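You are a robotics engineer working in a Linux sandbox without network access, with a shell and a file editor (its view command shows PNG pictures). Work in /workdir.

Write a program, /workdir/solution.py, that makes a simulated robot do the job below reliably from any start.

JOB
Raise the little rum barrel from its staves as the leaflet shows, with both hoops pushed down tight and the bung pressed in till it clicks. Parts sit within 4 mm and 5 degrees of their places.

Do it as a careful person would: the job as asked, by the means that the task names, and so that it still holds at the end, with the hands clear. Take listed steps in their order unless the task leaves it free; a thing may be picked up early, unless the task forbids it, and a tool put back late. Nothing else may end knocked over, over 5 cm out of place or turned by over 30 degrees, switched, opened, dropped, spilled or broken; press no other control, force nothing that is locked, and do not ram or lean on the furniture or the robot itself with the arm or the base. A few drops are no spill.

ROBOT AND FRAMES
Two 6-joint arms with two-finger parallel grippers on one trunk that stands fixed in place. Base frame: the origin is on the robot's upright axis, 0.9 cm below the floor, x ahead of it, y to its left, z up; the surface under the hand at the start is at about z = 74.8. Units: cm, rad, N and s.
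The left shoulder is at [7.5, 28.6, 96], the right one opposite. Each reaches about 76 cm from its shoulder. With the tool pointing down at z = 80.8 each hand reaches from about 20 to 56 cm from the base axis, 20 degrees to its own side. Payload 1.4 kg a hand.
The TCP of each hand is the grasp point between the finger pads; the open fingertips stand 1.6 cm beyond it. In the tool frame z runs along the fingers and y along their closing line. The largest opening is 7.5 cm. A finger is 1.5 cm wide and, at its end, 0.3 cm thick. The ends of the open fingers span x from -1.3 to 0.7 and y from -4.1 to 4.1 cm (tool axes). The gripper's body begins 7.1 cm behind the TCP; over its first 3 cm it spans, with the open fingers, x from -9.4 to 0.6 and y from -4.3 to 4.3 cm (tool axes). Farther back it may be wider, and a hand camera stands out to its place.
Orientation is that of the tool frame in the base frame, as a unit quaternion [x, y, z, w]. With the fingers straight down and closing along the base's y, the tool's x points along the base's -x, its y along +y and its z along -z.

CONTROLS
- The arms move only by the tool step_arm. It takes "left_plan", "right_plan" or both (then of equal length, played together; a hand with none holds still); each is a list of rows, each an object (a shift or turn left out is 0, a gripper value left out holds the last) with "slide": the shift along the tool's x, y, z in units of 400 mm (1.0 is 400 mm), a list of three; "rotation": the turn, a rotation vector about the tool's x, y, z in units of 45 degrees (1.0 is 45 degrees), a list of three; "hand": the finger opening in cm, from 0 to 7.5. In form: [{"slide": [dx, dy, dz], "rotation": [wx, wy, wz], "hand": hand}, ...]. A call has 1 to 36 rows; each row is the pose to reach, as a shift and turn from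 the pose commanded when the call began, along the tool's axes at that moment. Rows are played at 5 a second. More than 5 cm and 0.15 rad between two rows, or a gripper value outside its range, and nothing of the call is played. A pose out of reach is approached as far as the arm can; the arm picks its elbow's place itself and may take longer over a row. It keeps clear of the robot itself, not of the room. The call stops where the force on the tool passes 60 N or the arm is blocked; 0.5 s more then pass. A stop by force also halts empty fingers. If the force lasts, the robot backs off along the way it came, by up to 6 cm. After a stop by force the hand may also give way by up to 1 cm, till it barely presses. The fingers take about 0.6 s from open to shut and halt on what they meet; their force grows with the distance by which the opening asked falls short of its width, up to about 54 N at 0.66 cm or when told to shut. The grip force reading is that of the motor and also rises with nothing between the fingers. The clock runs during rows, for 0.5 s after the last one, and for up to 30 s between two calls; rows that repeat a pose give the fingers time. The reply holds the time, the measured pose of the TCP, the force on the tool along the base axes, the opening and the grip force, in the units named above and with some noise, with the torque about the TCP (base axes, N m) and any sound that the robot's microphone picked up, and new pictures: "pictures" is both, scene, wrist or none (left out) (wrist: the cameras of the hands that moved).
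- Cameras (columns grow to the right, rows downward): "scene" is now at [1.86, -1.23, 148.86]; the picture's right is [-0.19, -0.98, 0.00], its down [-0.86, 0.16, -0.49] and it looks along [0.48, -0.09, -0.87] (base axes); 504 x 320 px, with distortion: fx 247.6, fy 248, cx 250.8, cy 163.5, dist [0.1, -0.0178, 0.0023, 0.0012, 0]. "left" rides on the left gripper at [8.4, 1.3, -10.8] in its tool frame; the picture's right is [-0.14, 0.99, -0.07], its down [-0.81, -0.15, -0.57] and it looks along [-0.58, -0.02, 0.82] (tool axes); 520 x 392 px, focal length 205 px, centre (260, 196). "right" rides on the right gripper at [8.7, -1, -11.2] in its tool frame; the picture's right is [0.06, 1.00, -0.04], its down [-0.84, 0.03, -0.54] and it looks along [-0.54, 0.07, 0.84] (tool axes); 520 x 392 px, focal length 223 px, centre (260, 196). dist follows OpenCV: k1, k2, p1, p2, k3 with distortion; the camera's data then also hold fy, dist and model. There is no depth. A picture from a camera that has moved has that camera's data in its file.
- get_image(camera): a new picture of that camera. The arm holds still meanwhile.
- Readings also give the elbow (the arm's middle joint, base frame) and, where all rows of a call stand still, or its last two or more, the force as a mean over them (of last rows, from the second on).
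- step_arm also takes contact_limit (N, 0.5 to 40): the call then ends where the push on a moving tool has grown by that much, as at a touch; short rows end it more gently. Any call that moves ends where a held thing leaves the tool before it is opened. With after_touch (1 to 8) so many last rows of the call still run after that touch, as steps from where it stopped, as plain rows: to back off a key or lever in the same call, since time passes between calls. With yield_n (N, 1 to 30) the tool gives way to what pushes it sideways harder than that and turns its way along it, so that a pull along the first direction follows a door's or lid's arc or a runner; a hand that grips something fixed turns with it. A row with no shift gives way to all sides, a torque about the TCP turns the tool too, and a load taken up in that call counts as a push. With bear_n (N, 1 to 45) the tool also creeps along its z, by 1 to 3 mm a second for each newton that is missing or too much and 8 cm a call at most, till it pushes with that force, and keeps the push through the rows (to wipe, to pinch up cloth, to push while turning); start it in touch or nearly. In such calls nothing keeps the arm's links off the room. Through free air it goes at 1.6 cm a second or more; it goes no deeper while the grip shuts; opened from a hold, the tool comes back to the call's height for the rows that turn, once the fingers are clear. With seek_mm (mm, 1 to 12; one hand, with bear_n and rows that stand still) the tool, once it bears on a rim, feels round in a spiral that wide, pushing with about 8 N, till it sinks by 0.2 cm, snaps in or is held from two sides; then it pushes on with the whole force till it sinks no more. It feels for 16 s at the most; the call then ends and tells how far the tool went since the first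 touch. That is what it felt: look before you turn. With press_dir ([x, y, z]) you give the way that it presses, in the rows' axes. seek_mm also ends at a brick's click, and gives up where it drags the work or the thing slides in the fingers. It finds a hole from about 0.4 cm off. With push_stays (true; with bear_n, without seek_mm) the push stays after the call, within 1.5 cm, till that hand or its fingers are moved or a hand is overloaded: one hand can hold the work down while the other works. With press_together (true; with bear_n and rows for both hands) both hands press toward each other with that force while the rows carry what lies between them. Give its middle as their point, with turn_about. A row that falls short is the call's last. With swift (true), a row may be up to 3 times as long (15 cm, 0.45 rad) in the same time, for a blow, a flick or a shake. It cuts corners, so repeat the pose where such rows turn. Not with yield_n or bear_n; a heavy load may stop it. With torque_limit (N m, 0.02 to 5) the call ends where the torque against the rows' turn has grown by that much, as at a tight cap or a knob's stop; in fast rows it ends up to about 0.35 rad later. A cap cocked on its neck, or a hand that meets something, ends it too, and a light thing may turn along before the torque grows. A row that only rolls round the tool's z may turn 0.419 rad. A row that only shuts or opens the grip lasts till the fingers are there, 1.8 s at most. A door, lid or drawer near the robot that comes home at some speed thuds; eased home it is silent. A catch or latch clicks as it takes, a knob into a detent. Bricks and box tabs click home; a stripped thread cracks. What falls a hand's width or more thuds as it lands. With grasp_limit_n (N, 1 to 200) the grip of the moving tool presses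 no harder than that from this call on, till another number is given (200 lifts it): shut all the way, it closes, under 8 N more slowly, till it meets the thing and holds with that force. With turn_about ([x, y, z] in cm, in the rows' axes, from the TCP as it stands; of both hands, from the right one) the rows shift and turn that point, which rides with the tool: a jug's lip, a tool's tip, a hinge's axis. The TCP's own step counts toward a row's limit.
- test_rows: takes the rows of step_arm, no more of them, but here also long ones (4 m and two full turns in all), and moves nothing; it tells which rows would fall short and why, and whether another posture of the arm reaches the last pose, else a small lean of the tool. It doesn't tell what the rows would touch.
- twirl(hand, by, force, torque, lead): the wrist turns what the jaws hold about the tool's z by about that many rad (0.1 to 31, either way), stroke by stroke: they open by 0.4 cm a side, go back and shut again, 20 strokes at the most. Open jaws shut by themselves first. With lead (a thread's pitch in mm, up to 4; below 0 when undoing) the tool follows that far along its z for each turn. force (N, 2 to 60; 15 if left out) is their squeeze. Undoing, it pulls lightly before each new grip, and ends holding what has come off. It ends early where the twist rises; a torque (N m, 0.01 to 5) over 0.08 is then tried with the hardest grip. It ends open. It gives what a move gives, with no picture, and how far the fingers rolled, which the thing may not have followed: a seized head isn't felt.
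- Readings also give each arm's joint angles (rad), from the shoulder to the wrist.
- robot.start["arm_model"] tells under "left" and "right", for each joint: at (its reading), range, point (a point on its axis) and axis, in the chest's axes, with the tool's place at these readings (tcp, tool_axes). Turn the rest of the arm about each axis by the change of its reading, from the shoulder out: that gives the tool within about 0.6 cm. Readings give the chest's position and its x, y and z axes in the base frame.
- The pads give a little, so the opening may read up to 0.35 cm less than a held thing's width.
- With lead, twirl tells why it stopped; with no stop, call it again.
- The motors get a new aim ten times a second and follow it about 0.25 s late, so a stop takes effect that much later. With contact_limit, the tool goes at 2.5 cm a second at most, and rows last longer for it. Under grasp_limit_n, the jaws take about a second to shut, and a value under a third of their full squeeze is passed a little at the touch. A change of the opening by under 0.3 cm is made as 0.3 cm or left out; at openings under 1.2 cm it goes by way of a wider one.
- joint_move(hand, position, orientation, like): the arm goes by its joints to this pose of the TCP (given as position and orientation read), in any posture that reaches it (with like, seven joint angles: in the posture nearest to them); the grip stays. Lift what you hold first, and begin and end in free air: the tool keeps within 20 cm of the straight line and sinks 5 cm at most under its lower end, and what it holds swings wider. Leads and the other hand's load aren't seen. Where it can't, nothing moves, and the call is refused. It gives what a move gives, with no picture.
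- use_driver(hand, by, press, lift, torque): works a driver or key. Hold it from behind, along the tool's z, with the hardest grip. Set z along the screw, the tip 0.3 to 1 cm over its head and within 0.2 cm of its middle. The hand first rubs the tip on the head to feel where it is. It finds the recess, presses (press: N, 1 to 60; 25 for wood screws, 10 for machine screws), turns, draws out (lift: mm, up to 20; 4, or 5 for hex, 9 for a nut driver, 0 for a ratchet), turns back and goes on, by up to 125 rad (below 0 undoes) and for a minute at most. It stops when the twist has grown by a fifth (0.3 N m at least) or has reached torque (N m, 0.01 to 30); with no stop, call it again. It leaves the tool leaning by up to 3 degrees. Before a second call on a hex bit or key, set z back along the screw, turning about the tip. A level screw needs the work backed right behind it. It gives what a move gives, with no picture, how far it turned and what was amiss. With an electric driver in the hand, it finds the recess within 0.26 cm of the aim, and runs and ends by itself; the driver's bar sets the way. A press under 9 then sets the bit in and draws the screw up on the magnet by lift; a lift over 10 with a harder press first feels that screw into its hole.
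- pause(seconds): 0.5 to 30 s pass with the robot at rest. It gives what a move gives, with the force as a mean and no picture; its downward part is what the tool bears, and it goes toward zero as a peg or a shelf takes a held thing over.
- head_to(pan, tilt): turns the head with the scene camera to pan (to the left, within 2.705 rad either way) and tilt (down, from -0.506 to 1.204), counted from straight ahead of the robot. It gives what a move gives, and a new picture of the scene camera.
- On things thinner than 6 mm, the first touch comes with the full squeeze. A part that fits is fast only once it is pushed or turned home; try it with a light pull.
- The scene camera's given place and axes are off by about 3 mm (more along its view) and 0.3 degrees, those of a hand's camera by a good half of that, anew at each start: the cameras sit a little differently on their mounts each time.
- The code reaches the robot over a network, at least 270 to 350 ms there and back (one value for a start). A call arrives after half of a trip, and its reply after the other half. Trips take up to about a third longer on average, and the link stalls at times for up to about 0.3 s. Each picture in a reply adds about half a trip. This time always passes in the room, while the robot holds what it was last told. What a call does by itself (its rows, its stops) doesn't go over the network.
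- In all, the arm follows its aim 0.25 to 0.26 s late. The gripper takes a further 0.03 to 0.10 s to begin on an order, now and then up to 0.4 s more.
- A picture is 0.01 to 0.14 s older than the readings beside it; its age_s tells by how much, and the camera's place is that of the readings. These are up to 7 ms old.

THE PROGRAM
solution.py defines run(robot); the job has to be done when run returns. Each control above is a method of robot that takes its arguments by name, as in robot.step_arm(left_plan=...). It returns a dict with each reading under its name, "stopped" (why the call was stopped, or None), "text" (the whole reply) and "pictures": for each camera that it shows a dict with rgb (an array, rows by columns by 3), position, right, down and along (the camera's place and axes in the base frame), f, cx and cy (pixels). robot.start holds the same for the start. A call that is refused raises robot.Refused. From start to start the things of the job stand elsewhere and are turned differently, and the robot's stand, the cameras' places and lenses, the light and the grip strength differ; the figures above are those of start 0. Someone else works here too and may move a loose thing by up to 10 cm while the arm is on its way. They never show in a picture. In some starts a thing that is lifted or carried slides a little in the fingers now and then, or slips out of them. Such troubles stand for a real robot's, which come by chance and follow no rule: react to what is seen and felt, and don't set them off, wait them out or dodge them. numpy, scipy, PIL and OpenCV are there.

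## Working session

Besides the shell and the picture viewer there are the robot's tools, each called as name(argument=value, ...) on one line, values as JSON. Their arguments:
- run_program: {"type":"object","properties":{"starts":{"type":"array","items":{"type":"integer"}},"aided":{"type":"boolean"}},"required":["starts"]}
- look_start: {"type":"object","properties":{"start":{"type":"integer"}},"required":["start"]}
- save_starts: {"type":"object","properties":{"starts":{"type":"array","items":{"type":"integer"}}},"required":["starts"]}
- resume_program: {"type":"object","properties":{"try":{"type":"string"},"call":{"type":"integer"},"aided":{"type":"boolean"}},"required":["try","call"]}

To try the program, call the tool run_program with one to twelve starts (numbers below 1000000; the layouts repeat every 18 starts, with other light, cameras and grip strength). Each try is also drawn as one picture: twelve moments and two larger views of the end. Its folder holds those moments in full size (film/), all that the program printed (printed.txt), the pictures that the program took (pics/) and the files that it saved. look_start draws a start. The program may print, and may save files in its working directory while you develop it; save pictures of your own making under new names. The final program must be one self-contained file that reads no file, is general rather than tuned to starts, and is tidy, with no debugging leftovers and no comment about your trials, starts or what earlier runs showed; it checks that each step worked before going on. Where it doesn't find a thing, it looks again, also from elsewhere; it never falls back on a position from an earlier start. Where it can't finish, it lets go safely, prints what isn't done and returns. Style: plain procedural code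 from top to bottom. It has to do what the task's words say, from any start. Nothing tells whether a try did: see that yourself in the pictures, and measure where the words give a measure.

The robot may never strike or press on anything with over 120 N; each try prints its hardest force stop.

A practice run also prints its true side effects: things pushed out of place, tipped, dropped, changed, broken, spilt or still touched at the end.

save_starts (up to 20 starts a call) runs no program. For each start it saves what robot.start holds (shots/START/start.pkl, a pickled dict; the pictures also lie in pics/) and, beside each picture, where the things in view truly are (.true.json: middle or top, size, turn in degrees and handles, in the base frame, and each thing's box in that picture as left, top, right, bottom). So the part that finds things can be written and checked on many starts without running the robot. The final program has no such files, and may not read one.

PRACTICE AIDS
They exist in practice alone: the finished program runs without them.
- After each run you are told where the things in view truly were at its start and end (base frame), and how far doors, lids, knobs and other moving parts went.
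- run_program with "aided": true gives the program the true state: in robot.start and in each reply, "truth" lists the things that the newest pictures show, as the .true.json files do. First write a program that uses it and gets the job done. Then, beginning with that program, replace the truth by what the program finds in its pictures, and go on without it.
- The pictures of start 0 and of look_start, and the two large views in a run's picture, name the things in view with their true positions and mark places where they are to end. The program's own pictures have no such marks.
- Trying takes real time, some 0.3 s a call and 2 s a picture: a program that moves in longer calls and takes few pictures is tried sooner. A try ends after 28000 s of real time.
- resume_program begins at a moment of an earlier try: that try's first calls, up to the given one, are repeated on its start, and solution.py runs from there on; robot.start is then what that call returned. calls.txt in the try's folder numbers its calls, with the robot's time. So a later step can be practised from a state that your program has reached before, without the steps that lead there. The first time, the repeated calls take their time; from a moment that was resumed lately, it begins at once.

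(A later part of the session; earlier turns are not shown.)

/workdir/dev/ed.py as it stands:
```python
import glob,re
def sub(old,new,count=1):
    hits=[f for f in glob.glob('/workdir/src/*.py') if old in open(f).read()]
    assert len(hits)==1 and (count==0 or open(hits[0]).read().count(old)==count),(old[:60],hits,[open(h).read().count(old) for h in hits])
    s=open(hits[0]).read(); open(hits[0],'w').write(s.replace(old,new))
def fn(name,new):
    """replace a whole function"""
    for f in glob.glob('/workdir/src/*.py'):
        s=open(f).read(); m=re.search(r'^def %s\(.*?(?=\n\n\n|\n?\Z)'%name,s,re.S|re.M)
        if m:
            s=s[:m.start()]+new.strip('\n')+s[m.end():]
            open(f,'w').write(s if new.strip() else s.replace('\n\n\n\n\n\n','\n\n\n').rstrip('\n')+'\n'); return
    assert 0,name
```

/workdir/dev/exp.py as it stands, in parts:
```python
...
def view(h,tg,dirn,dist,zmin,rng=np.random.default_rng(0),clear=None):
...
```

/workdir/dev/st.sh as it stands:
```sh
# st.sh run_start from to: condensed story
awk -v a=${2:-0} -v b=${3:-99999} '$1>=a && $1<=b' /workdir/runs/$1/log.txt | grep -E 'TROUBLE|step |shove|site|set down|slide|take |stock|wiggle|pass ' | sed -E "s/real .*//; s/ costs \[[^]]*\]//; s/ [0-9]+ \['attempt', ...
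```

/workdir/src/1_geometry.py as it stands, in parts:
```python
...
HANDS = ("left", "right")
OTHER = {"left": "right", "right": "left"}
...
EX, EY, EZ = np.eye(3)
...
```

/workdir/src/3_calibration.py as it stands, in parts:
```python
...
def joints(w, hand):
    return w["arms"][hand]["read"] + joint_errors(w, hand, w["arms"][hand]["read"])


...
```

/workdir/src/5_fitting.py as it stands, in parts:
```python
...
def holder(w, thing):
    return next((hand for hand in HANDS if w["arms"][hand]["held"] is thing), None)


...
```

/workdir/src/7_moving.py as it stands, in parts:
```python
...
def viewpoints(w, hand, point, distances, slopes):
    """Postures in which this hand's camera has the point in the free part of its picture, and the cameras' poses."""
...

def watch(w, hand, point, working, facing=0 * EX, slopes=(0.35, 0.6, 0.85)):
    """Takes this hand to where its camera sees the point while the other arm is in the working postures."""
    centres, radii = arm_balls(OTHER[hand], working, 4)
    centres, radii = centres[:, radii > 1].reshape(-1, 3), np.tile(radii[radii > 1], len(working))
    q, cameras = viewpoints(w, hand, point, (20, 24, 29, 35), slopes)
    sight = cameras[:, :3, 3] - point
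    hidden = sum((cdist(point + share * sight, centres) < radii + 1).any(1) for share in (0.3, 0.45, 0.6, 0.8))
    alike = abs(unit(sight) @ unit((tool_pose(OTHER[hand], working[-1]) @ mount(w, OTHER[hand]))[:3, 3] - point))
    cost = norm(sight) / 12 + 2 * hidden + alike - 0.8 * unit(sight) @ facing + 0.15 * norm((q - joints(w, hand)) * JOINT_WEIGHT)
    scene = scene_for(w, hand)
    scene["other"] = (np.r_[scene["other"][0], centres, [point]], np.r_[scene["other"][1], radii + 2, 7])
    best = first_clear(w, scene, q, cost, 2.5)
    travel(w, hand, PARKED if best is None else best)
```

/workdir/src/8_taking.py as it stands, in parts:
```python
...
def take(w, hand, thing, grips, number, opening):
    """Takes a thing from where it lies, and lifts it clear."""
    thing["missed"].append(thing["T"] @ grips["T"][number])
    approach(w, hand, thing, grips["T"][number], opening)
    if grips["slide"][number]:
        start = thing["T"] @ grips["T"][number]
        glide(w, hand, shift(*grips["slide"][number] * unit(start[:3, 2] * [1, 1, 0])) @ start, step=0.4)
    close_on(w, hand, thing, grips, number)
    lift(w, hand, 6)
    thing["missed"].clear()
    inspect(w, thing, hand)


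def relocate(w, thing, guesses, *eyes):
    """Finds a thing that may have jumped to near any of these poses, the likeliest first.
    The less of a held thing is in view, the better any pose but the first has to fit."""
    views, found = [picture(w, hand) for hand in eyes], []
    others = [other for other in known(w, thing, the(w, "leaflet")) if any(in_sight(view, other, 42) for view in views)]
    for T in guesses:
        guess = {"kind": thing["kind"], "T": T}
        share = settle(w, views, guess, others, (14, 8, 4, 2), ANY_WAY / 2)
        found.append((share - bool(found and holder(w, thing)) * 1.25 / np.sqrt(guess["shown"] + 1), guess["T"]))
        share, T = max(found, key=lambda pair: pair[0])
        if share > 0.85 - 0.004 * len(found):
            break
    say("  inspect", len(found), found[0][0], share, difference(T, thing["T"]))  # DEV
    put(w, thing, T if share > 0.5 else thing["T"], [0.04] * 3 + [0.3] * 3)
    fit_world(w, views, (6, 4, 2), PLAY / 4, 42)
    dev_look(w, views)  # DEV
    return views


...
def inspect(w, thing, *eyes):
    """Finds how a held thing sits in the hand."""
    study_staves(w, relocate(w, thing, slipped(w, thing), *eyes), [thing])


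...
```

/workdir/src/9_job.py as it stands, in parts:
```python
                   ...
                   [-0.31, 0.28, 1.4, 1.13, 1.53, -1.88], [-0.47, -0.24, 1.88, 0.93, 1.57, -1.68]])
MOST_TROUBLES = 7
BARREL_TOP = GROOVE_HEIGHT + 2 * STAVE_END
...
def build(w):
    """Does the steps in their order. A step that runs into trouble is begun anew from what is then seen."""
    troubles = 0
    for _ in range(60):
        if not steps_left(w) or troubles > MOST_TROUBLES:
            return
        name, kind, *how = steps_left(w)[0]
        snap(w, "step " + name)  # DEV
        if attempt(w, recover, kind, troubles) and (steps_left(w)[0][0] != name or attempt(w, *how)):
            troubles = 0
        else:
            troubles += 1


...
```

View /workdir/pics/m.png

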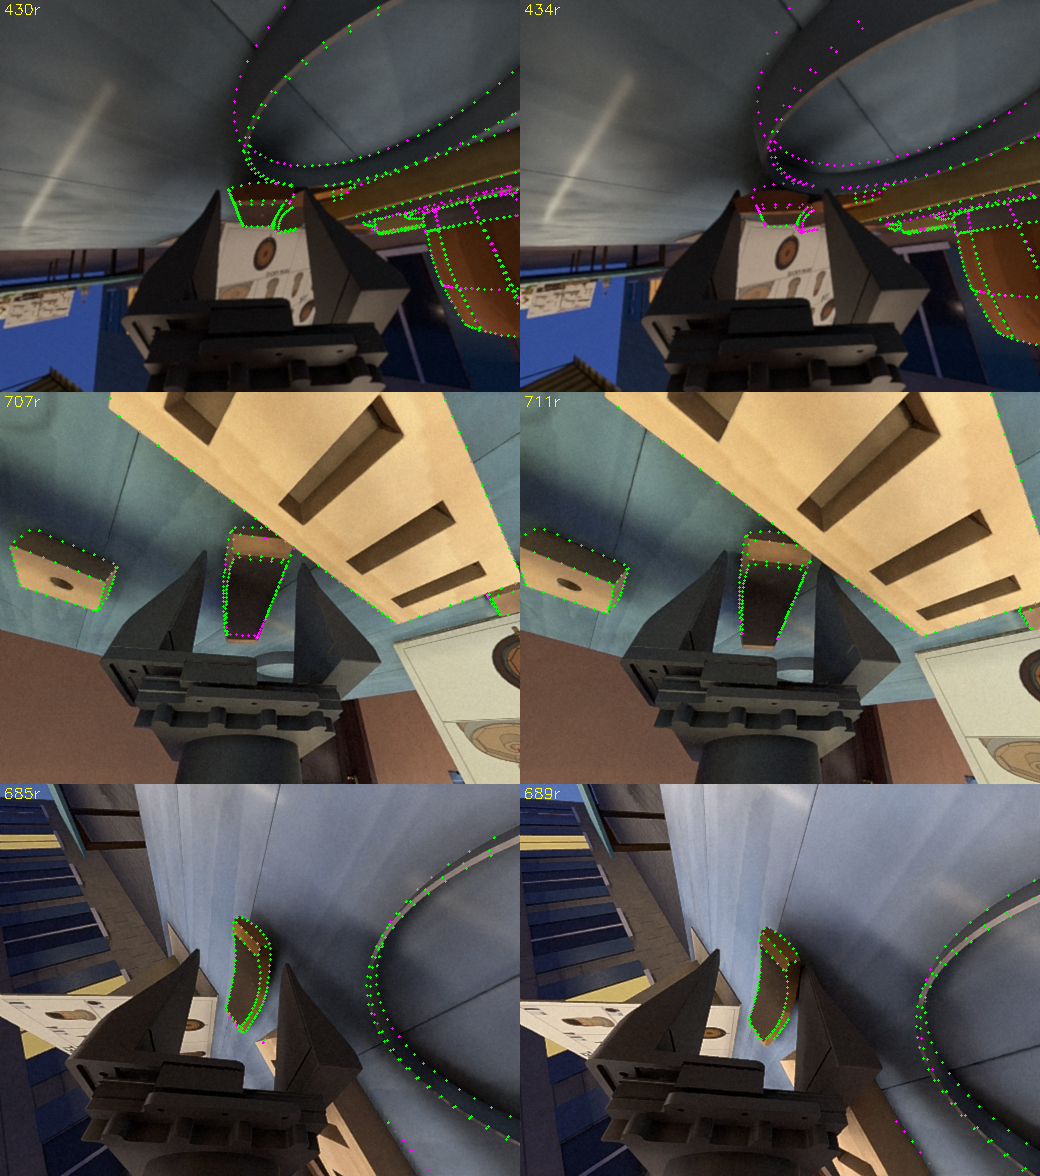

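```bash
cd /workdir && cat > /tmp/e2.py <<'EOF'
exec(open('/workdir/dev/ed.py').read())
sub('''    thing["missed"].clear()
    inspect(w, thing, hand)
''','''    thing["missed"].clear()
    inspect(w, thing, hand)
    if thing["support"] - chance_fit(thing) < 0.62:
        watch(w, OTHER[hand], thing["T"][:3, 3], joints(w, hand)[None], slopes=(0.35, 0.6, 0.85, 1.1))
        inspect(w, thing, *HANDS)


def chance_fit(thing):
    """How much support a wrong pose may gain by chance, with so few of a thing's edge points in view."""
    return 1.25 / np.sqrt(thing["shown"] + 1)
''')
sub('''bool(found and holder(w, thing)) * 1.25 / np.sqrt(guess["shown"] + 1)''','''bool(found and holder(w, thing)) * chance_fit(guess)''')
sub('''MOST_TROUBLES = 7''','''MOST_TROUBLES = 11''')
sub('''    for _ in range(60):
        if not steps_left''','''    for _ in range(80):
        if not steps_left''')
sub(''', joints(w, hand)[None], slopes=(0.35, 0.6, 0.85, 1.1))''',''', joints(w, hand)[None])''')
sub('''def watch(w, hand, point, working, facing=0 * EX, slopes=(0.35, 0.6, 0.85)):''','''def watch(w, hand, point, working, facing=0 * EX):''')
sub('''viewpoints(w, hand, point, (20, 24, 29, 35), slopes)''','''viewpoints(w, hand, point, (20, 24, 29, 35), (0.35, 0.6, 0.85))''')
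EOF
grep -n "watch(" src/*.py; sleep 420; cat /tmp/all1.txt
```

```text
src/7_moving.py:263:def watch(w, hand, point, working, facing=0 * EX, slopes=(0.35, 0.6, 0.85)):
src/9_job.py:239:    watch(w, OTHER[hand], apply(foot["T"], point), working, foot["T"][:3, :3] @ facing)
```

```bash
cd /workdir && python3 /tmp/e2.py; sleep 200; cat /tmp/a.txt /tmp/b.txt | cut -c1-420
```

```text
0 65s 565 |foot p p set:oak 34,-43 p set:tap 46,40 set:head42,26 |1 p |2 p |3 p |4 p |5 p p |6 p p |7 p |8 p p |wide |head |smal |bung []
1 63s 501 |foot set:oak 55,-47 p set:oak 46,43 |1 p |2 p |3 p |4 p |5 p p |6 p |7 p p |8 p |wide |head |smal |bung []
2 53s 513 |foot p set:tap 55,-30 set:head35,44 |1 p |2 p |3 p |4 p |5 p |6 p p |7 p p |8 p |wide |head |smal |bung []
3 53s 489 |foot set:oak 34,-42 |1 |2 |3 p |4 p p |5 p p |6 p p |7 p p |8 p |wide |head |smal |bung []
4 54s 522 |foot p set:oak 40,-32 |1 p |2 p |3 p |4 p p |5 p p |6 p p |7 p p |8 p p |wide |head |smal |bung []
5 52s 491 |foot set:oak 38,-45 set:oak 51,-22 |1 p |2 p |3 p p |4 p p |5 p |6 p |7 p |8 p |wide |head |smal |bung []
6 72s 583 |foot set:tap 41,44 set:head48,-45 p p set:oak 25,43 |1 p |2 p p |3 p |4 p |5 p p |6 p p p |7 p p |8 p p |wide |head |smal |bung []
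7 52s 532 |foot set:head41,-47 |1 p |2 p p |3 p p |4 p |5 p p p |6 p p |7 sho:oak 67,6 [no hand could take the oak stave as it lay bring/fetch] |7 p |8 p |wide |head |smal |bung []
8 53s 548 |foot set:oak 48,-34 set:head32,47 |1 p |2 p |3 p |4 p |5 p p p |6 p |7 p p |8 p p p p |wide |head |smal |bung []
9 50s 535 |foot set:head26,47 |1 p p |2 p |3 p |4 p p |5 p p |6 p p |7 p p |8 p p |wide |head |smal |bung []
10 69s 553 |foot p p set:oak 46,33 p set:oak 34,34 |1 p |2 p |3 p |4 p |5 p p |6 p |7 p p |8 p p |wide |head |smal |bung []
11 57s 467 |foot set:head33,40 p set:oak 33,26 |1 |2 |3 p |4 p |5 p |6 p p |7 p |8 |wide |head |smal |bung []
12 52s 479 |foot set:head29,-47 p set:oak 43,43 |1 p |2 p |3 p |4 p |5 p |6 p |7 p |8 p |wide |head |smal |bung []
13 59s 558 |foot set:head32,0 |1 p |2 p |3 p p |4 p |5 p |6 p p p p |7 p p |8 p p p |wide |head |smal |bung []
14 74s 561 |foot sho:head32,0 set:head35,-47 set:oak 35,30 set:oak 38,47 |1 p p |2 p |3 p |4 p p p |5 p |6 p p |7 |8 p p p |wide |head |smal |bung []
15 77s 565 |foot set:head27,-25 |1 p p p p |2 p |3 p |4 p |5 p p p p p |6 p p |7 p p |8 p p |wide |head |smal |bung []
16 60s 503 |foot |1 p p p |2 p p p p |3 |4 |5 p |6 p p |7 p p |8 p p |wide |head |smal |bung []
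17 63s 531 |foot set:oak 45,-43 set:head36,34 |1 p |2 p p |3 |4 p |5 p |6 p p |7 p p p |8 p p |wide |head |smal |bung []
```

run_program(starts=[54,55,56,57,58,59,62,63,66,69,70,71], aided=true)

```text
start 54: the program ran to its end; ended at 997 s after 424 calls; force stops 0; side effects: none; picture: runs/041_start54/film.png
truly, at the start (base frame, cm): barrel foot middle [49.0, -12.5, 77.5], turned -20.0 degrees; tap stave middle [32.7, 1.7, 77.6], turned -87.0 degrees; oak stave middle [66.2, -0.4, 76.3], turned -55.0 degrees; oak stave middle [52.5, 5.4, 79.3], turned 4.0 degrees; oak stave middle [67.4, 15.6, 76.0], turned -107.0 degrees; oak stave middle [29.1, -19.0, 76.0], turned -53.0 degrees; oak stave middle [44.9, -30.8, 84.0], turned -103.0 degrees; oak stave middle [46.9, -49.7, 76.8], turned 57.0 degrees; oak stave middle [61.2, -9.4, 76.6], turned -140.0 degrees; wide hoop middle [42.7, 26.5, 75.7], turned -96.0 degrees; small hoop middle [49.1, -51.6, 75.6], turned 148.0 degrees; barrel head middle [32.7, -9.2, 76.0], turned -89.0 degrees; barrel bung middle [26.5, -44.4, 76.3], turned 42.0 degrees; bung block middle [30.2, -34.7, 75.9], turned -143.0 degrees; stave block middle [48.5, -31.6, 76.5], turned -102.0 degrees; stave block middle [49.0, 4.5, 76.5], turned -100.0 degrees
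truly, at the end (base frame, cm): barrel foot middle [49.0, -12.5, 77.5], turned -20.0 degrees; tap stave middle [32.7, 1.7, 77.6], turned -86.0 degrees; oak stave middle [66.2, -0.4, 76.3], turned -55.0 degrees; oak stave middle [52.5, 5.4, 79.3], turned 4.0 degrees; oak stave middle [67.4, 15.6, 76.0], turned -107.0 degrees; oak stave middle [30.2, -24.7, 76.0], turned -54.0 degrees; oak stave middle [44.9, -30.8, 84.0], turned -103.0 degrees; oak stave middle [46.9, -49.7, 76.8], turned 57.0 degrees; oak stave middle [61.2, -9.4, 76.6], turned -140.0 degrees; wide hoop middle [42.7, 26.5, 75.7], turned -96.0 degrees; small hoop middle [49.1, -51.6, 75.6], turned 148.0 degrees; barrel head middle [32.7, -9.2, 76.0], turned -89.0 degrees; barrel bung middle [26.5, -44.4, 76.3], turned 42.0 degrees; bung block middle [30.2, -34.7, 75.9], turned -143.0 degrees; stave block middle [48.5, -31.6, 76.5], turned -102.0 degrees
Trouble: the oak stave is not where it was thought to be
refused it found no way there; nothing moved
Trouble: the right arm was stopped: out of reach
refused it found no way there; nothing moved
Trouble: the right arm was stopped: out of reach
refused it found no way there; nothing moved
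Trouble: the right arm was stopped: out of reach
refused it found no way there; nothing moved
Trouble: the right arm was stopped: out of reach
refused it found no way there; nothing moved
Trouble: the right arm was stopped: out of reach
refused it found no way there; nothing moved
Trouble: the right arm was stopped: out of reach
refused it found no way there; nothing moved
Trouble: the right arm was stopped: out of reach

start 55: the program ran to its end; ended at 2935 s after 1619 calls; force stops 0; side effects: none; picture: runs/041_start55/film.png
truly, at the start (base frame, cm): barrel foot middle [47.9, -2.4, 77.0], turned 85.0 degrees; tap stave middle [34.8, 28.8, 75.6], turned -171.0 degrees; oak stave middle [42.7, 30.7, 75.5], turned -138.0 degrees; oak stave middle [34.6, 9.5, 75.5], turned 62.0 degrees; oak stave middle [61.9, 9.6, 75.5], turned -89.0 degrees; oak stave middle [51.7, -19.9, 78.1], turned 4.0 degrees; oak stave middle [61.4, -7.6, 75.5], turned 135.0 degrees; oak stave middle [59.5, -32.3, 75.5], turned 124.0 degrees; oak stave middle [26.3, -13.1, 75.5], turned -96.0 degrees; wide hoop middle [57.0, 34.0, 75.2], turned 178.0 degrees; small hoop middle [42.8, -38.2, 75.1], turned -8.0 degrees; barrel head middle [31.1, -1.5, 75.5], turned 84.0 degrees; barrel bung middle [24.3, -25.1, 75.8], turned -61.0 degrees; stave block middle [47.0, -20.2, 76.0], turned -97.0 degrees; bung block middle [30.2, -32.8, 75.4], turned -125.0 degrees; stave block middle [53.8, 19.3, 76.0], turned -89.0 degrees
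truly, at the end (base frame, cm): barrel foot middle [48.1, -2.2, 77.0], turned 159.0 degrees; tap stave middle [50.9, 4.8, 85.0], turned 158.0 degrees; oak stave middle [46.0, -7.5, 85.1], turned -22.0 degrees; oak stave middle [42.8, -0.1, 85.1], turned -112.0 degrees; oak stave middle [45.9, 3.0, 85.1], turned -156.0 degrees; oak stave middle [42.9, -4.4, 85.1], turned -67.0 degrees; oak stave middle [53.3, 0.0, 85.1], turned 113.0 degrees; oak stave middle [53.4, -4.3, 85.1], turned 68.0 degrees; oak stave middle [50.3, -7.4, 85.1], turned 23.0 degrees; wide hoop middle [48.1, -2.2, 88.9], turned -169.0 degrees; small hoop middle [48.1, -2.1, 92.6], turned 77.0 degrees; barrel head middle [48.1, -2.2, 92.9], turned 23.0 degrees; barrel bung middle [48.1, -2.2, 94.2], turned -94.0 degrees; bung block middle [30.2, -32.8, 75.4], turned -125.0 degrees; stave block middle [47.0, -20.2, 76.0], turned -97.0 degrees; stave block middle [54.0, 19.4, 76.0], turned -89.0 degrees
Trouble: the foot's rivets were not to be seen
Trouble: no hand could take the tap stave as it lay
Trouble: the wide hoop slipped out of the left hand
Trouble: the wide hoop slipped out of the left hand
Trouble: the wide hoop is not where it was thought to be

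start 56: the program ran to its end; ended at 1800 s after 667 calls; force stops 0; side effects: cask stave on the floor; cask head on the floor; picture: runs/041_start56/film.png
truly, at the start (base frame, cm): barrel foot middle [52.1, 2.3, 76.2], turned -81.0 degrees; tap stave middle [37.6, 2.6, 75.8], turned 14.0 degrees; oak stave middle [66.5, 14.0, 74.8], turned 43.0 degrees; oak stave middle [30.0, 18.9, 74.8], turned -31.0 degrees; oak stave middle [36.7, 31.4, 74.8], turned -93.0 degrees; oak stave middle [35.0, -36.1, 74.8], turned 16.0 degrees; oak stave middle [46.7, -39.7, 74.8], turned 165.0 degrees; oak stave middle [69.2, 3.8, 74.8], turned 45.0 degrees; oak stave middle [40.4, -14.6, 74.8], turned 179.0 degrees; wide hoop middle [69.7, -31.4, 74.5], turned -42.0 degrees; small hoop middle [56.7, 38.5, 74.3], turned 178.0 degrees; barrel head middle [37.7, -0.8, 74.8], turned -65.0 degrees; barrel bung middle [31.4, -12.3, 75.0], turned -174.0 degrees; bung block middle [42.6, -29.4, 76.6], turned -110.0 degrees; stave block middle [48.5, 20.8, 77.4], turned -80.0 degrees; stave block middle [56.9, -13.0, 75.2], turned -55.0 degrees
truly, at the end (base frame, cm): barrel foot middle [37.4, 5.0, 76.2], turned -134.0 degrees; oak stave middle [66.5, 14.0, 74.8], turned 43.0 degrees; oak stave middle [30.0, 18.9, 74.8], turned -31.0 degrees; oak stave middle [36.7, 31.4, 74.8], turned -93.0 degrees; oak stave middle [35.0, -36.1, 74.8], turned 16.0 degrees; oak stave middle [46.7, -39.7, 74.8], turned 165.0 degrees; oak stave middle [69.2, 3.8, 74.8], turned 45.0 degrees; oak stave middle [40.4, -14.6, 74.8], turned 179.0 degrees; wide hoop middle [69.7, -31.4, 74.5], turned -42.0 degrees; small hoop middle [56.7, 38.5, 74.3], turned 178.0 degrees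; barrel bung middle [31.4, -12.3, 75.0], turned -174.0 degrees; bung block middle [42.6, -29.4, 76.6], turned -110.0 degrees; stave block middle [48.5, 20.8, 77.4], turned -80.0 degrees
Trouble: the head is not where it was thought to be
Trouble: no tap stave was found
Trouble: no tap stave was found
Trouble: no tap stave was found
Trouble: no tap stave was found
Trouble: no tap stave was found
Trouble: no tap stave was found
Trouble: no tap stave was found
Trouble: no tap stave was found

start 57: the program ran to its end; ended at 2367 s after 1412 calls; force stops 0; side effects: none; picture: runs/041_start57/film.png
truly, at the start (base frame, cm): barrel foot middle [45.2, 3.3, 76.9], turned 6.0 degrees; tap stave middle [31.6, 22.2, 82.9], turned -88.0 degrees; oak stave middle [22.5, 21.7, 75.6], turned 93.0 degrees; oak stave middle [57.3, 33.4, 75.6], turned -56.0 degrees; oak stave middle [61.0, 19.9, 75.5], turned -14.0 degrees; oak stave middle [26.5, -1.6, 75.5], turned -142.0 degrees; oak stave middle [25.1, -13.2, 75.6], turned -149.0 degrees; oak stave middle [55.8, 4.7, 75.5], turned -170.0 degrees; oak stave middle [59.8, -7.6, 75.5], turned 161.0 degrees; wide hoop middle [50.0, -34.1, 75.3], turned 28.0 degrees; small hoop middle [36.1, 41.3, 75.1], turned -139.0 degrees; barrel head middle [25.2, 11.4, 75.6], turned -67.0 degrees; barrel bung middle [46.7, -20.2, 75.8], turned -70.0 degrees; bung block middle [33.5, -29.3, 75.5], turned -59.0 degrees; stave block middle [43.2, -12.5, 75.9], turned -89.0 degrees; stave block middle [42.3, 22.5, 75.9], turned -88.0 degrees
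truly, at the end (base frame, cm): barrel foot middle [40.5, 2.5, 76.9], turned 23.0 degrees; tap stave middle [43.4, -4.1, 84.5], turned 23.0 degrees; oak stave middle [35.6, 0.3, 84.6], turned -67.0 degrees; oak stave middle [38.6, -2.6, 84.6], turned -21.0 degrees; oak stave middle [35.5, 4.4, 84.6], turned -112.0 degrees; oak stave middle [38.5, 7.4, 84.6], turned -157.0 degrees; oak stave middle [45.5, 0.4, 84.6], turned 68.0 degrees; oak stave middle [42.6, 7.4, 84.6], turned 158.0 degrees; oak stave middle [45.5, 4.5, 84.6], turned 113.0 degrees; wide hoop middle [40.5, 2.4, 88.3], turned 4.0 degrees; small hoop middle [40.5, 2.4, 91.6], turned 76.0 degrees; barrel head middle [40.6, 2.4, 92.0], turned 23.0 degrees; barrel bung middle [40.6, 2.4, 93.2], turned -102.0 degrees; bung block middle [33.5, -29.3, 75.5], turned -59.0 degrees; stave block middle [42.3, 22.4, 75.9], turned -88.0 degrees; stave block middle [43.2, -12.5, 75.9], turned -89.0 degrees
Trouble: out of the right arm's reach
Trouble: the bung did not click home

start 58: the program ran to its end; ended at 3892 s after 2152 calls; force stops 0; side effects: none; picture: runs/041_start58/film.png
truly, at the start (base frame, cm): barrel foot middle [43.8, 11.3, 76.3], turned -67.0 degrees; tap stave middle [26.7, 27.5, 76.8], turned -145.0 degrees; oak stave middle [58.1, 32.6, 75.0], turned -166.0 degrees; oak stave middle [47.2, 37.2, 75.0], turned 71.0 degrees; oak stave middle [33.4, 33.5, 75.2], turned 112.0 degrees; oak stave middle [25.9, -10.1, 75.0], turned 95.0 degrees; oak stave middle [64.2, -9.4, 75.0], turned -28.0 degrees; oak stave middle [55.1, -16.9, 75.0], turned 59.0 degrees; oak stave middle [60.6, 5.1, 75.0], turned -87.0 degrees; wide hoop middle [47.3, 55.5, 74.7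], turned 83.0 degrees; small hoop middle [63.7, -29.0, 74.6], turned -114.0 degrees; barrel head middle [28.7, 9.4, 75.0], turned 103.0 degrees; barrel bung middle [44.5, -21.1, 75.2], turned -138.0 degrees; stave block middle [41.8, 27.4, 77.4], turned -82.0 degrees; bung block middle [36.3, -18.7, 74.9], turned -71.0 degrees; stave block middle [46.9, -7.1, 77.4], turned -81.0 degrees
truly, at the end (base frame, cm): barrel foot middle [43.9, 11.3, 76.3], turned -66.0 degrees; tap stave middle [37.7, 8.9, 83.6], turned -67.0 degrees; oak stave middle [41.8, 16.2, 83.5], turned -157.0 degrees; oak stave middle [45.7, 16.3, 83.5], turned 159.0 degrees; oak stave middle [39.1, 13.5, 83.5], turned -112.0 degrees; oak stave middle [42.2, 6.9, 86.0], turned -21.0 degrees; wide hoop middle [43.9, 11.9, 88.9], turned 49.0 degrees; small hoop middle [43.8, 11.9, 90.6], turned -56.0 degrees; barrel head middle [43.9, 11.8, 90.9], turned -155.0 degrees; barrel bung middle [44.5, -21.1, 75.2], turned -138.0 degrees; stave block middle [41.8, 27.4, 77.4], turned -82.0 degrees; bung block middle [36.3, -18.7, 74.9], turned -71.0 degrees
Trouble: out of the right arm's reach
Trouble: the oak stave slipped out of the left hand
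Trouble: no hand can bring the oak stave to its place
refused it found no way there; nothing moved
Trouble: the small hoop would not go down
refused it found no way there; nothing moved
refused it found no way there; nothing moved
refused it found no way there; nothing moved
refused it found no way there; nothing moved
Trouble: the small hoop would not go down
Trouble: maximum recursion depth exceeded
Trouble: maximum recursion depth exceeded
Trouble: maximum recursion depth exceeded
Trouble: maximum recursion depth exceeded
Trouble: maximum recursion depth exceeded
Trouble: maximum recursion depth exceeded
Trouble: maximum recursion depth exceeded
Trouble: maximum recursion depth exceeded

start 59: the program ran to its end; ended at 3771 s after 1983 calls; force stops 0; side effects: none; picture: runs/041_start59/film.png
truly, at the start (base frame, cm): barrel foot middle [44.3, -6.2, 76.8], turned -107.0 degrees; tap stave middle [36.4, 25.0, 75.4], turned -116.0 degrees; oak stave middle [56.5, 22.0, 75.4], turned -149.0 degrees; oak stave middle [65.6, 22.5, 75.4], turned 67.0 degrees; oak stave middle [65.6, 18.6, 76.3], turned 170.0 degrees; oak stave middle [22.2, -12.4, 75.5], turned -5.0 degrees; oak stave middle [54.0, -18.1, 75.5], turned -107.0 degrees; oak stave middle [57.3, -6.6, 75.4], turned 177.0 degrees; oak stave middle [54.1, -28.1, 75.4], turned 12.0 degrees; wide hoop middle [49.1, -52.0, 75.1], turned 34.0 degrees; small hoop middle [45.7, 35.0, 74.9], turned 108.0 degrees; barrel head middle [24.6, -2.6, 75.4], turned -52.0 degrees; barrel bung middle [22.8, -28.8, 75.7], turned -93.0 degrees; stave block middle [40.8, -26.9, 78.1], turned -142.0 degrees; bung block middle [20.6, -36.5, 75.3], turned -93.0 degrees; stave block middle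 [40.4, 9.0, 75.8], turned -93.0 degrees
truly, at the end (base frame, cm): barrel foot middle [44.3, -6.2, 76.8], turned -107.0 degrees; tap stave middle [37.2, -4.0, 84.9], turned -107.0 degrees; oak stave middle [46.0, -0.8, 84.9], turned 163.0 degrees; oak stave middle [49.3, -3.6, 84.9], turned 118.0 degrees; oak stave middle [49.7, -7.8, 84.9], turned 73.0 degrees; oak stave middle [41.6, -1.2, 84.9], turned -152.0 degrees; oak stave middle [42.7, -11.6, 84.9], turned -17.0 degrees; oak stave middle [39.3, -8.9, 84.9], turned -62.0 degrees; oak stave middle [47.0, -11.2, 84.9], turned 28.0 degrees; wide hoop middle [44.3, -6.2, 89.0], turned 80.0 degrees; small hoop middle [44.3, -6.3, 92.4], turned -8.0 degrees; barrel head middle [44.4, -6.2, 92.7], turned -152.0 degrees; barrel bung middle [44.4, -6.2, 94.0], turned 95.0 degrees; stave block middle [40.8, -27.0, 78.1], turned -142.0 degrees
Trouble: the oak stave is not where it was thought to be
Trouble: the oak stave is not where it was thought to be
refused it found no way there; nothing moved
Trouble: the right arm was stopped: out of reach
Trouble: the right arm was stopped: stopped in row 32 (right hand): the arm was blocked (arm near the robot's body); the commanded pose is now the measured one
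Trouble: the left hand missed its grip on the oak stave
Trouble: the oak stave is not where it was thought to be
refused it found no way there; nothing moved
Trouble: the right arm was stopped: out of reach
Trouble: the right arm was stopped: stopped in row 33 (right hand): the arm was blocked (arm near the robot's body); the commanded pose is now the measured one
Trouble: no hand could take the oak stave as it lay
refused it found no way there; nothing moved
Trouble: the right arm was stopped: out of reach
Trouble: the wide hoop is not where it was thought to be

start 62: the program ran to its end; ended at 2863 s after 1562 calls; force stops 0; side effects: none; picture: runs/041_start62/film.png
truly, at the start (base frame, cm): barrel foot middle [48.6, 11.8, 77.1], turned -74.0 degrees; tap stave middle [60.9, 29.8, 77.8], turned 8.0 degrees; oak stave middle [32.3, 17.5, 75.7], turned 25.0 degrees; oak stave middle [34.4, 38.5, 75.7], turned -80.0 degrees; oak stave middle [36.5, 32.2, 75.7], turned 90.0 degrees; oak stave middle [56.0, -15.7, 75.7], turned 102.0 degrees; oak stave middle [35.9, -8.5, 75.7], turned 130.0 degrees; oak stave middle [69.9, 15.6, 75.9], turned -179.0 degrees; oak stave middle [69.3, 5.4, 76.3], turned 124.0 degrees; wide hoop middle [45.8, 49.3, 75.5], turned -147.0 degrees; small hoop middle [72.1, -25.3, 75.3], turned -133.0 degrees; barrel head middle [34.0, 3.3, 75.7], turned 54.0 degrees; stave block middle [47.5, 26.1, 76.1], turned -79.0 degrees; bung block middle [47.6, -23.9, 75.6], turned -135.0 degrees; stave block middle [55.2, -7.1, 78.2], turned -77.0 degrees
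truly, at the end (base frame, cm): barrel foot middle [38.5, -0.2, 77.1], turned -126.0 degrees; tap stave middle [33.0, 3.9, 84.5], turned -126.0 degrees; oak stave middle [39.3, -5.4, 84.5], turned 9.0 degrees; oak stave middle [42.7, -3.3, 84.5], turned 54.0 degrees; oak stave middle [43.7, 0.6, 84.5], turned 99.0 degrees; oak stave middle [33.4, -1.0, 84.5], turned -81.0 degrees; oak stave middle [35.5, -4.4, 84.5], turned -36.0 degrees; oak stave middle [37.8, 5.0, 84.5], turned -171.0 degrees; oak stave middle [41.6, 4.0, 84.5], turned 144.0 degrees; wide hoop middle [38.6, -0.2, 88.0], turned 172.0 degrees; small hoop middle [38.5, -0.2, 91.3], turned -151.0 degrees; barrel head middle [38.6, -0.2, 91.7], turned -126.0 degrees; barrel bung middle [72.0, -5.2, 75.7], turned -83.0 degrees; stave block middle [47.5, 26.1, 76.1], turned -79.0 degrees; bung block middle [47.6, -23.9, 75.6], turned -135.0 degrees
Trouble: the foot is not where it was thought to be
Trouble: the left hand stayed 1.5 cm off its aim
Trouble: the bung is not where it was thought to be
Trouble: the right hand missed its grip on the bung
Trouble: no hand could take the bung as it lay
Trouble: no hand could take the bung as it lay
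Trouble: no hand could take the bung as it lay
Trouble: no hand could take the bung as it lay
Trouble: no hand could take the bung as it lay
Trouble: no hand could take the bung as it lay

start 63: the program ran to its end; ended at 3446 s after 1834 calls; force stops 0; side effects: none; picture: runs/041_start63/film.png
truly, at the start (base frame, cm): barrel foot middle [54.7, 9.7, 77.2], turned -175.0 degrees; tap stave middle [24.9, 33.4, 77.5], turned -39.0 degrees; oak stave middle [64.6, 41.7, 75.8], turned -98.0 degrees; oak stave middle [39.5, 35.1, 75.8], turned 89.0 degrees; oak stave middle [39.0, 40.2, 75.8], turned -98.0 degrees; oak stave middle [46.8, -14.1, 76.6], turned -112.0 degrees; oak stave middle [31.6, -6.9, 75.9], turned -56.0 degrees; oak stave middle [54.8, -18.2, 76.1], turned 53.0 degrees; oak stave middle [47.7, -26.6, 76.1], turned 82.0 degrees; wide hoop middle [41.6, 51.5, 75.6], turned -130.0 degrees; small hoop middle [58.2, -27.2, 75.4], turned -77.0 degrees; barrel head middle [34.1, 11.1, 75.9], turned -24.0 degrees; barrel bung middle [36.4, 1.0, 76.1], turned 105.0 degrees; stave block middle [45.3, 29.5, 78.4], turned -80.0 degrees; bung block middle [40.9, -18.5, 75.8], turned -80.0 degrees; stave block middle [53.1, -5.9, 76.2], turned -110.0 degrees
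truly, at the end (base frame, cm): barrel foot middle [41.8, 11.1, 77.2], turned -129.0 degrees; tap stave middle [36.5, 15.5, 84.8], turned -130.0 degrees; oak stave middle [42.5, 5.8, 84.8], turned 6.0 degrees; oak stave middle [41.4, 16.3, 84.8], turned -174.0 degrees; oak stave middle [45.3, 15.1, 84.8], turned 141.0 degrees; oak stave middle [36.6, 10.5, 84.8], turned -84.0 degrees; oak stave middle [38.6, 6.9, 84.8], turned -39.0 degrees; oak stave middle [47.2, 11.6, 84.7], turned 96.0 degrees; oak stave middle [46.0, 7.7, 84.7], turned 51.0 degrees; wide hoop middle [41.9, 11.0, 88.4], turned 128.0 degrees; small hoop middle [41.9, 11.0, 91.8], turned -56.0 degrees; barrel head middle [41.9, 11.0, 92.1], turned -129.0 degrees; barrel bung middle [41.9, 11.0, 93.3], turned 100.0 degrees; stave block middle [45.4, 29.2, 78.4], turned -79.0 degrees; bung block middle [40.9, -18.5, 75.8], turned -80.0 degrees
Trouble: the foot is not where it was thought to be
Trouble: the left arm was stopped: stopped in row 5 (left hand): the held thing left the tool; the commanded pose is now the measured one
Trouble: the tap stave is not where it was thought to be
Trouble: the tap stave is not where it was thought to be
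Trouble: the left hand stayed 2.6 cm off its aim
Trouble: the tap stave is not where it was thought to be
Trouble: out of the right arm's reach
Trouble: the foot is not where it was thought to be
Trouble: the oak stave slipped out of the right hand
Trouble: the left hand missed its grip on the oak stave
Trouble: the oak stave is not where it was thought to be
refused it found no way there; nothing moved

start 66: the program ran to its end; ended at 1645 s after 642 calls; force stops 0; side effects: none; picture: runs/041_start66/film.png
truly, at the start (base frame, cm): barrel foot middle [51.2, -8.7, 77.3], turned -99.0 degrees; tap stave middle [67.3, 13.6, 77.6], turned -2.0 degrees; oak stave middle [50.5, 27.2, 76.0], turned -2.0 degrees; oak stave middle [39.5, 20.7, 76.0], turned 160.0 degrees; oak stave middle [58.2, 1.6, 77.5], turned -27.0 degrees; oak stave middle [30.8, -16.8, 76.0], turned -61.0 degrees; oak stave middle [58.2, -31.4, 76.0], turned 139.0 degrees; oak stave middle [63.3, -13.9, 76.0], turned 164.0 degrees; oak stave middle [43.0, -31.8, 76.0], turned 78.0 degrees; wide hoop middle [67.3, 32.7, 75.7], turned -108.0 degrees; small hoop middle [42.4, -42.4, 75.6], turned 82.0 degrees; barrel head middle [34.0, -1.5, 76.0], turned 0.0 degrees; barrel bung middle [22.8, -30.4, 76.2], turned -156.0 degrees; stave block middle [44.7, -24.4, 76.4], turned -104.0 degrees; bung block middle [26.8, -36.7, 77.7], turned -116.0 degrees; stave block middle [53.6, 11.0, 78.4], turned -95.0 degrees
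truly, at the end (base frame, cm): barrel foot middle [38.4, 0.2, 77.3], turned -49.0 degrees; tap stave middle [67.3, 13.6, 77.6], turned -2.0 degrees; oak stave middle [50.5, 27.2, 76.0], turned -2.0 degrees; oak stave middle [39.5, 20.7, 76.0], turned 160.0 degrees; oak stave middle [42.1, 39.3, 76.0], turned 176.0 degrees; oak stave middle [30.8, -16.8, 76.0], turned -61.0 degrees; oak stave middle [58.2, -31.4, 76.0], turned 139.0 degrees; oak stave middle [63.3, -13.9, 76.0], turned 164.0 degrees; oak stave middle [43.0, -31.8, 76.0], turned 78.0 degrees; wide hoop middle [67.3, 32.7, 75.7], turned -108.0 degrees; small hoop middle [42.4, -42.4, 75.6], turned 82.0 degrees; barrel head middle [30.0, -47.5, 76.0], turned -21.0 degrees; barrel bung middle [22.8, -30.4, 76.2], turned -156.0 degrees; stave block middle [53.6, 11.0, 78.4], turned -96.0 degrees; bung block middle [26.8, -36.7, 77.7], turned -116.0 degrees; leaflet middle [81.3, -17.5, 88.6], turned -102.0 degrees
Trouble: the oak stave is not where it was thought to be
Trouble: the oak stave is not where it was thought to be
Trouble: the oak stave is not where it was thought to be
Trouble: the oak stave is not where it was thought to be
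Trouble: the oak stave is not where it was thought to be
Trouble: the oak stave is not where it was thought to be
Trouble: the oak stave is not where it was thought to be
Trouble: the oak stave is not where it was thought to be

start 69: the program ran to its end; ended at 2927 s after 1578 calls; force stops 0; side effects: none; picture: runs/041_start69/film.png
truly, at the start (base frame, cm): barrel foot middle [41.9, -1.6, 77.1], turned -103.0 degrees; tap stave middle [27.5, 27.0, 75.7], turned 148.0 degrees; oak stave middle [58.6, 0.5, 75.7], turned 178.0 degrees; oak stave middle [24.4, 10.5, 75.7], turned 77.0 degrees; oak stave middle [52.4, 25.6, 75.7], turned 76.0 degrees; oak stave middle [48.5, -27.8, 75.7], turned -61.0 degrees; oak stave middle [28.5, -41.9, 75.7], turned 41.0 degrees; oak stave middle [28.8, -12.8, 75.7], turned -95.0 degrees; oak stave middle [58.1, -28.7, 76.5], turned -159.0 degrees; wide hoop middle [47.8, -40.3, 75.4], turned -76.0 degrees; small hoop middle [42.5, 43.4, 75.3], turned 172.0 degrees; barrel head middle [27.3, -2.0, 75.7], turned -84.0 degrees; barrel bung middle [21.9, -15.8, 75.9], turned -93.0 degrees; bung block middle [35.4, -35.9, 75.6], turned -67.0 degrees; stave block middle [41.5, 20.3, 76.1], turned -111.0 degrees; stave block middle [45.1, -19.2, 76.1], turned -45.0 degrees
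truly, at the end (base frame, cm): barrel foot middle [41.9, -1.8, 77.1], turned -29.0 degrees; tap stave middle [38.6, -7.9, 84.7], turned -29.0 degrees; oak stave middle [46.6, -4.4, 84.7], turned 61.0 degrees; oak stave middle [40.5, 3.4, 84.7], turned -164.0 degrees; oak stave middle [43.4, -6.9, 84.7], turned 16.0 degrees; oak stave middle [37.3, 0.8, 84.7], turned -119.0 degrees; oak stave middle [47.1, -0.3, 84.7], turned 106.0 degrees; oak stave middle [36.8, -3.3, 84.7], turned -74.0 degrees; oak stave middle [44.6, 2.9, 84.7], turned 151.0 degrees; wide hoop middle [42.0, -1.7, 88.4], turned -82.0 degrees; small hoop middle [42.0, -1.8, 91.6], turned 43.0 degrees; barrel head middle [42.0, -1.8, 92.1], turned -29.0 degrees; barrel bung middle [42.0, -1.8, 93.3], turned 179.0 degrees; bung block middle [36.7, -35.7, 75.6], turned -66.0 degrees; stave block middle [41.5, 20.3, 76.1], turned -111.0 degrees; stave block middle [45.1, -19.2, 76.1], turned -45.0 degrees
Trouble: the foot's rivets were not to be seen
Trouble: the right hand stayed 1.1 cm off its aim
Trouble: the oak stave slipped out of the right hand
Trouble: the oak stave is not where it was thought to be
Trouble: the oak stave is not where it was thought to be
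Trouble: the oak stave is not where it was thought to be

start 70: the program ran to its end; ended at 2576 s after 1472 calls; force stops 0; side effects: none; picture: runs/041_start70/film.png
truly, at the start (base frame, cm): barrel foot middle [41.5, 0.1, 76.3], turned -100.0 degrees; tap stave middle [26.1, 12.4, 76.5], turned -148.0 degrees; oak stave middle [22.3, 28.3, 74.9], turned -104.0 degrees; oak stave middle [42.3, 17.7, 82.4], turned -66.0 degrees; oak stave middle [55.3, 11.5, 74.9], turned 159.0 degrees; oak stave middle [58.7, -22.7, 74.9], turned 13.0 degrees; oak stave middle [60.1, -6.0, 75.3], turned -13.0 degrees; oak stave middle [45.5, -16.5, 82.4], turned -89.0 degrees; oak stave middle [58.2, -12.5, 76.9], turned -77.0 degrees; wide hoop middle [53.1, -40.0, 74.7], turned -55.0 degrees; small hoop middle [40.3, 36.4, 74.5], turned 64.0 degrees; barrel head middle [23.8, -6.4, 75.0], turned -33.0 degrees; barrel bung middle [26.8, -24.7, 75.2], turned 11.0 degrees; stave block middle [43.5, -16.5, 75.3], turned -88.0 degrees; bung block middle [28.5, -35.8, 74.9], turned -121.0 degrees; stave block middle [40.4, 16.9, 75.3], turned -66.0 degrees
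truly, at the end (base frame, cm): barrel foot middle [41.5, 0.1, 76.3], turned -100.0 degrees; tap stave middle [34.6, 1.4, 83.9], turned -101.0 degrees; oak stave middle [45.9, 3.2, 83.9], turned 125.0 degrees; oak stave middle [37.1, -2.9, 83.9], turned -56.0 degrees; oak stave middle [42.5, 5.4, 83.9], turned 169.0 degrees; oak stave middle [38.5, 4.5, 83.9], turned -146.0 degrees; oak stave middle [46.7, -0.8, 83.9], turned 80.0 degrees; oak stave middle [40.6, -5.1, 83.9], turned -11.0 degrees; oak stave middle [44.6, -4.3, 83.9], turned 35.0 degrees; wide hoop middle [41.4, 0.1, 87.8], turned 39.0 degrees; small hoop middle [41.6, 0.2, 90.9], turned -47.0 degrees; barrel head middle [41.5, 0.1, 91.3], turned -100.0 degrees; barrel bung middle [41.5, 0.1, 92.5], turned -45.0 degrees; bung block middle [28.5, -35.8, 74.9], turned -121.0 degrees; stave block middle [40.4, 16.9, 75.3], turned -66.0 degrees; stave block middle [43.4, -16.3, 75.3], turned -88.0 degrees
Trouble: the right hand missed its grip on the oak stave
Trouble: the oak stave is not where it was thought to be
Trouble: the small hoop slipped out of the left hand

start 71: the program ran to its end; ended at 4350 s after 2251 calls; force stops 0; side effects: none; picture: runs/041_start71/film.png
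truly, at the start (base frame, cm): barrel foot middle [52.3, -7.1, 76.5], turned 5.0 degrees; tap stave middle [33.6, 23.3, 76.8], turned 60.0 degrees; oak stave middle [63.5, 10.7, 75.0], turned -159.0 degrees; oak stave middle [51.8, 23.1, 75.0], turned 96.0 degrees; oak stave middle [52.4, 14.2, 83.1], turned -82.0 degrees; oak stave middle [27.5, -17.9, 75.0], turned -171.0 degrees; oak stave middle [43.7, -21.4, 83.1], turned -94.0 degrees; oak stave middle [32.2, -42.4, 75.0], turned 40.0 degrees; oak stave middle [56.9, -20.1, 78.4], turned -92.0 degrees; wide hoop middle [52.5, 35.1, 74.6], turned -71.0 degrees; small hoop middle [57.7, -35.9, 74.5], turned 15.0 degrees; barrel head middle [33.8, -10.0, 75.0], turned 171.0 degrees; barrel bung middle [33.9, -27.3, 75.1], turned -112.0 degrees; stave block middle [44.3, 13.1, 75.4], turned -82.0 degrees; bung block middle [36.6, -34.4, 74.9], turned -102.0 degrees; stave block middle [47.4, -21.7, 75.4], turned -94.0 degrees
truly, at the end (base frame, cm): barrel foot middle [39.7, -3.5, 76.5], turned -46.0 degrees; tap stave middle [34.2, -8.8, 84.8], turned -46.0 degrees; oak stave middle [33.9, -3.4, 84.8], turned -91.0 degrees; oak stave middle [35.6, 0.7, 84.8], turned -135.0 degrees; oak stave middle [43.8, -7.6, 84.8], turned 44.0 degrees; oak stave middle [39.8, 2.4, 84.8], turned 180.0 degrees; oak stave middle [39.7, -9.3, 84.8], turned -1.0 degrees; oak stave middle [43.9, 0.7, 84.8], turned 135.0 degrees; oak stave middle [45.6, -3.5, 84.8], turned 89.0 degrees; wide hoop middle [39.8, -3.4, 88.8], turned -142.0 degrees; small hoop middle [39.7, -3.4, 92.5], turned -4.0 degrees; barrel head middle [39.8, -3.5, 92.9], turned -46.0 degrees; barrel bung middle [39.9, -3.4, 94.8], turned -4.0 degrees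; bung block middle [36.6, -34.7, 74.9], turned -106.0 degrees; stave block middle [47.2, -21.7, 75.4], turned -94.0 degrees; stave block middle [44.2, 13.1, 75.4], turned -82.0 degrees
Trouble: the bung is not where it was thought to be
Trouble: no bung was found
Trouble: no bung was found
Trouble: no bung was found
Trouble: no bung was found
Trouble: no bung was found
Trouble: no bung was found
Trouble: no bung was found
```

```bash
cd /workdir; sort -k4 -n /tmp/mem.txt | tail -1; pkill -f "seq 1 400"; sh dev/st.sh 041_start54 | head -24; grep -n "out of reach" runs/041_start54/log.txt | head -4 | cut -c1-600;  grep -n "out of reach\|blocked" runs/041_start59/log.txt | grep -v TROUB | cut -c1-500
```

```text
19:06:35 Mem: 3984 3295 155 13 799 689 1.76 2.38 2.30 2/189 10503 25
38 stock foot:90 stav:96 stav:94 head:94 o92 o93 o86 o94 o87 o93 o84 tap :82 bung:95 wide:81 smal:83 bung:92
38 SNAP step foot 
38 site [ 43. -13.] ['head oak stave']
38 take oak stave [ 29.25 -18.54 75.62] right grip [-1.45 0. 5.5 ] [1. 0. 0.] 7.17
41 TROUBLE the oak stave is not where it was thought to be ['ready_foot place_foot move_part set_down fetch pick_up take approach confirm']
41 SNAP step foot 
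94 TROUBLE the right arm was stopped: out of reach ['recover look_around travel follow play_rows']
94 SNAP step foot 
147 TROUBLE the right arm was stopped: out of reach ['recover look_around travel follow play_rows']
147 SNAP step foot 
199 TROUBLE the right arm was stopped: out of reach ['recover look_around travel follow play_rows']
199 SNAP step foot 
256 TROUBLE the right arm was stopped: out of reach ['recover look_around travel follow play_rows']
256 SNAP step foot 
311 TROUBLE the right arm was stopped: out of reach ['recover look_around travel follow play_rows']
311 SNAP step foot 
364 TROUBLE the right arm was stopped: out of reach ['recover look_around travel follow play_rows']
364 SNAP step foot 
417 TROUBLE the right arm was stopped: out of reach ['recover look_around travel follow play_rows']
31:93      . r [ 19.37 -26.87  99.28] op 0.00 F [2 0 1] e [  11   48  -79  -70  103 -232] right hand out of reach, approached as far as the arm can: row 18 (row 18: the arm would meet the robot's body; short by 1.0 cm and 0.07 rad)
32:94 TROUBLE the right arm was stopped: out of reach 6 ['attempt', 'recover', 'look_around', 'travel', 'follow', 'play_rows']
53:146      . r [ 19.29 -27.03  99.04] op 0.00 F [1 1 0] e [   8   48  -73  -75  117 -220] right hand out of reach, approached as far as the arm can: row 18 (row 18: the arm would meet the robot's body; short by 1.1 cm and 0.087 rad)
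54:147 TROUBLE the right arm was stopped: out of reach 6 ['attempt', 'recover', 'look_around', 'travel', 'follow', 'play_rows']
506:564      . r [22.83 -9.91 81.36] op 7.13 F [1 0 1] e [-42   4 -17  30  -9  16] right hand out of reach, approached as far as the arm can: row 7 (row 7: the arm would meet the robot's body; short by 1.1 cm and 0.07 rad)
728:772      . r [ 23.36 -17.92  82.34] op 7.02 F [-3 -1 -1] e [-96  -6 -54  40   5  50] stops so far: 1 stopped in row 32 (right hand): the arm was blocked (arm near the robot's body); the commanded pose is now the measured one
1102:1155      . r [ 19.64 -14.36  81.13] op 0.00 F [ 0 -1  1] e [-16   2 -11   7   7   9] right hand out of reach, approached as far as the arm can: row 31 (row 31: the arm would meet the robot's body; short by 0.4 cm and 0.017 rad) stops so far: 1
1104:1159      . r [ 18.64 -13.79  79.45] op 0.00 F [ 1 -1  1] e [-23 -50 -10  70   2 -18] right hand out of reach, approached as far as the arm can: row 4 (row 4: the arm would meet the robot's body; short by 0.8 cm and 0.0 rad) stops so far: 1
1110:1163      . r [ 23.53 -11.12  81.72] op 7.05 F [ 0  0 -1] e [-60  -2 -27  34  10  27] stops so far: 2 stopped in row 33 (right hand): the arm was blocked (arm near the robot's body); the commanded pose is now the measured one
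1162:1269      . r [ 14.3  -23.75  97.73] op 0.00 F [ 1 -2  2] e [ -59   25  -41  -39   10 -148] right hand out of reach, approached as far as the arm can: row 27 (row 27: the arm would meet the robot's body; short by 1.4 cm and 0.07 rad) stops so far: 2
1177:1286      . r [ 25.14 -16.44  81.18] op 6.03 F [-1  0  2] e [ -9 -81 -48 146   4   1] right hand out of reach, approached as far as the arm can: row 1 (row 1: the arm would meet the robot's body; short by 0.6 cm and 0.0 rad) stops so far: 2
```

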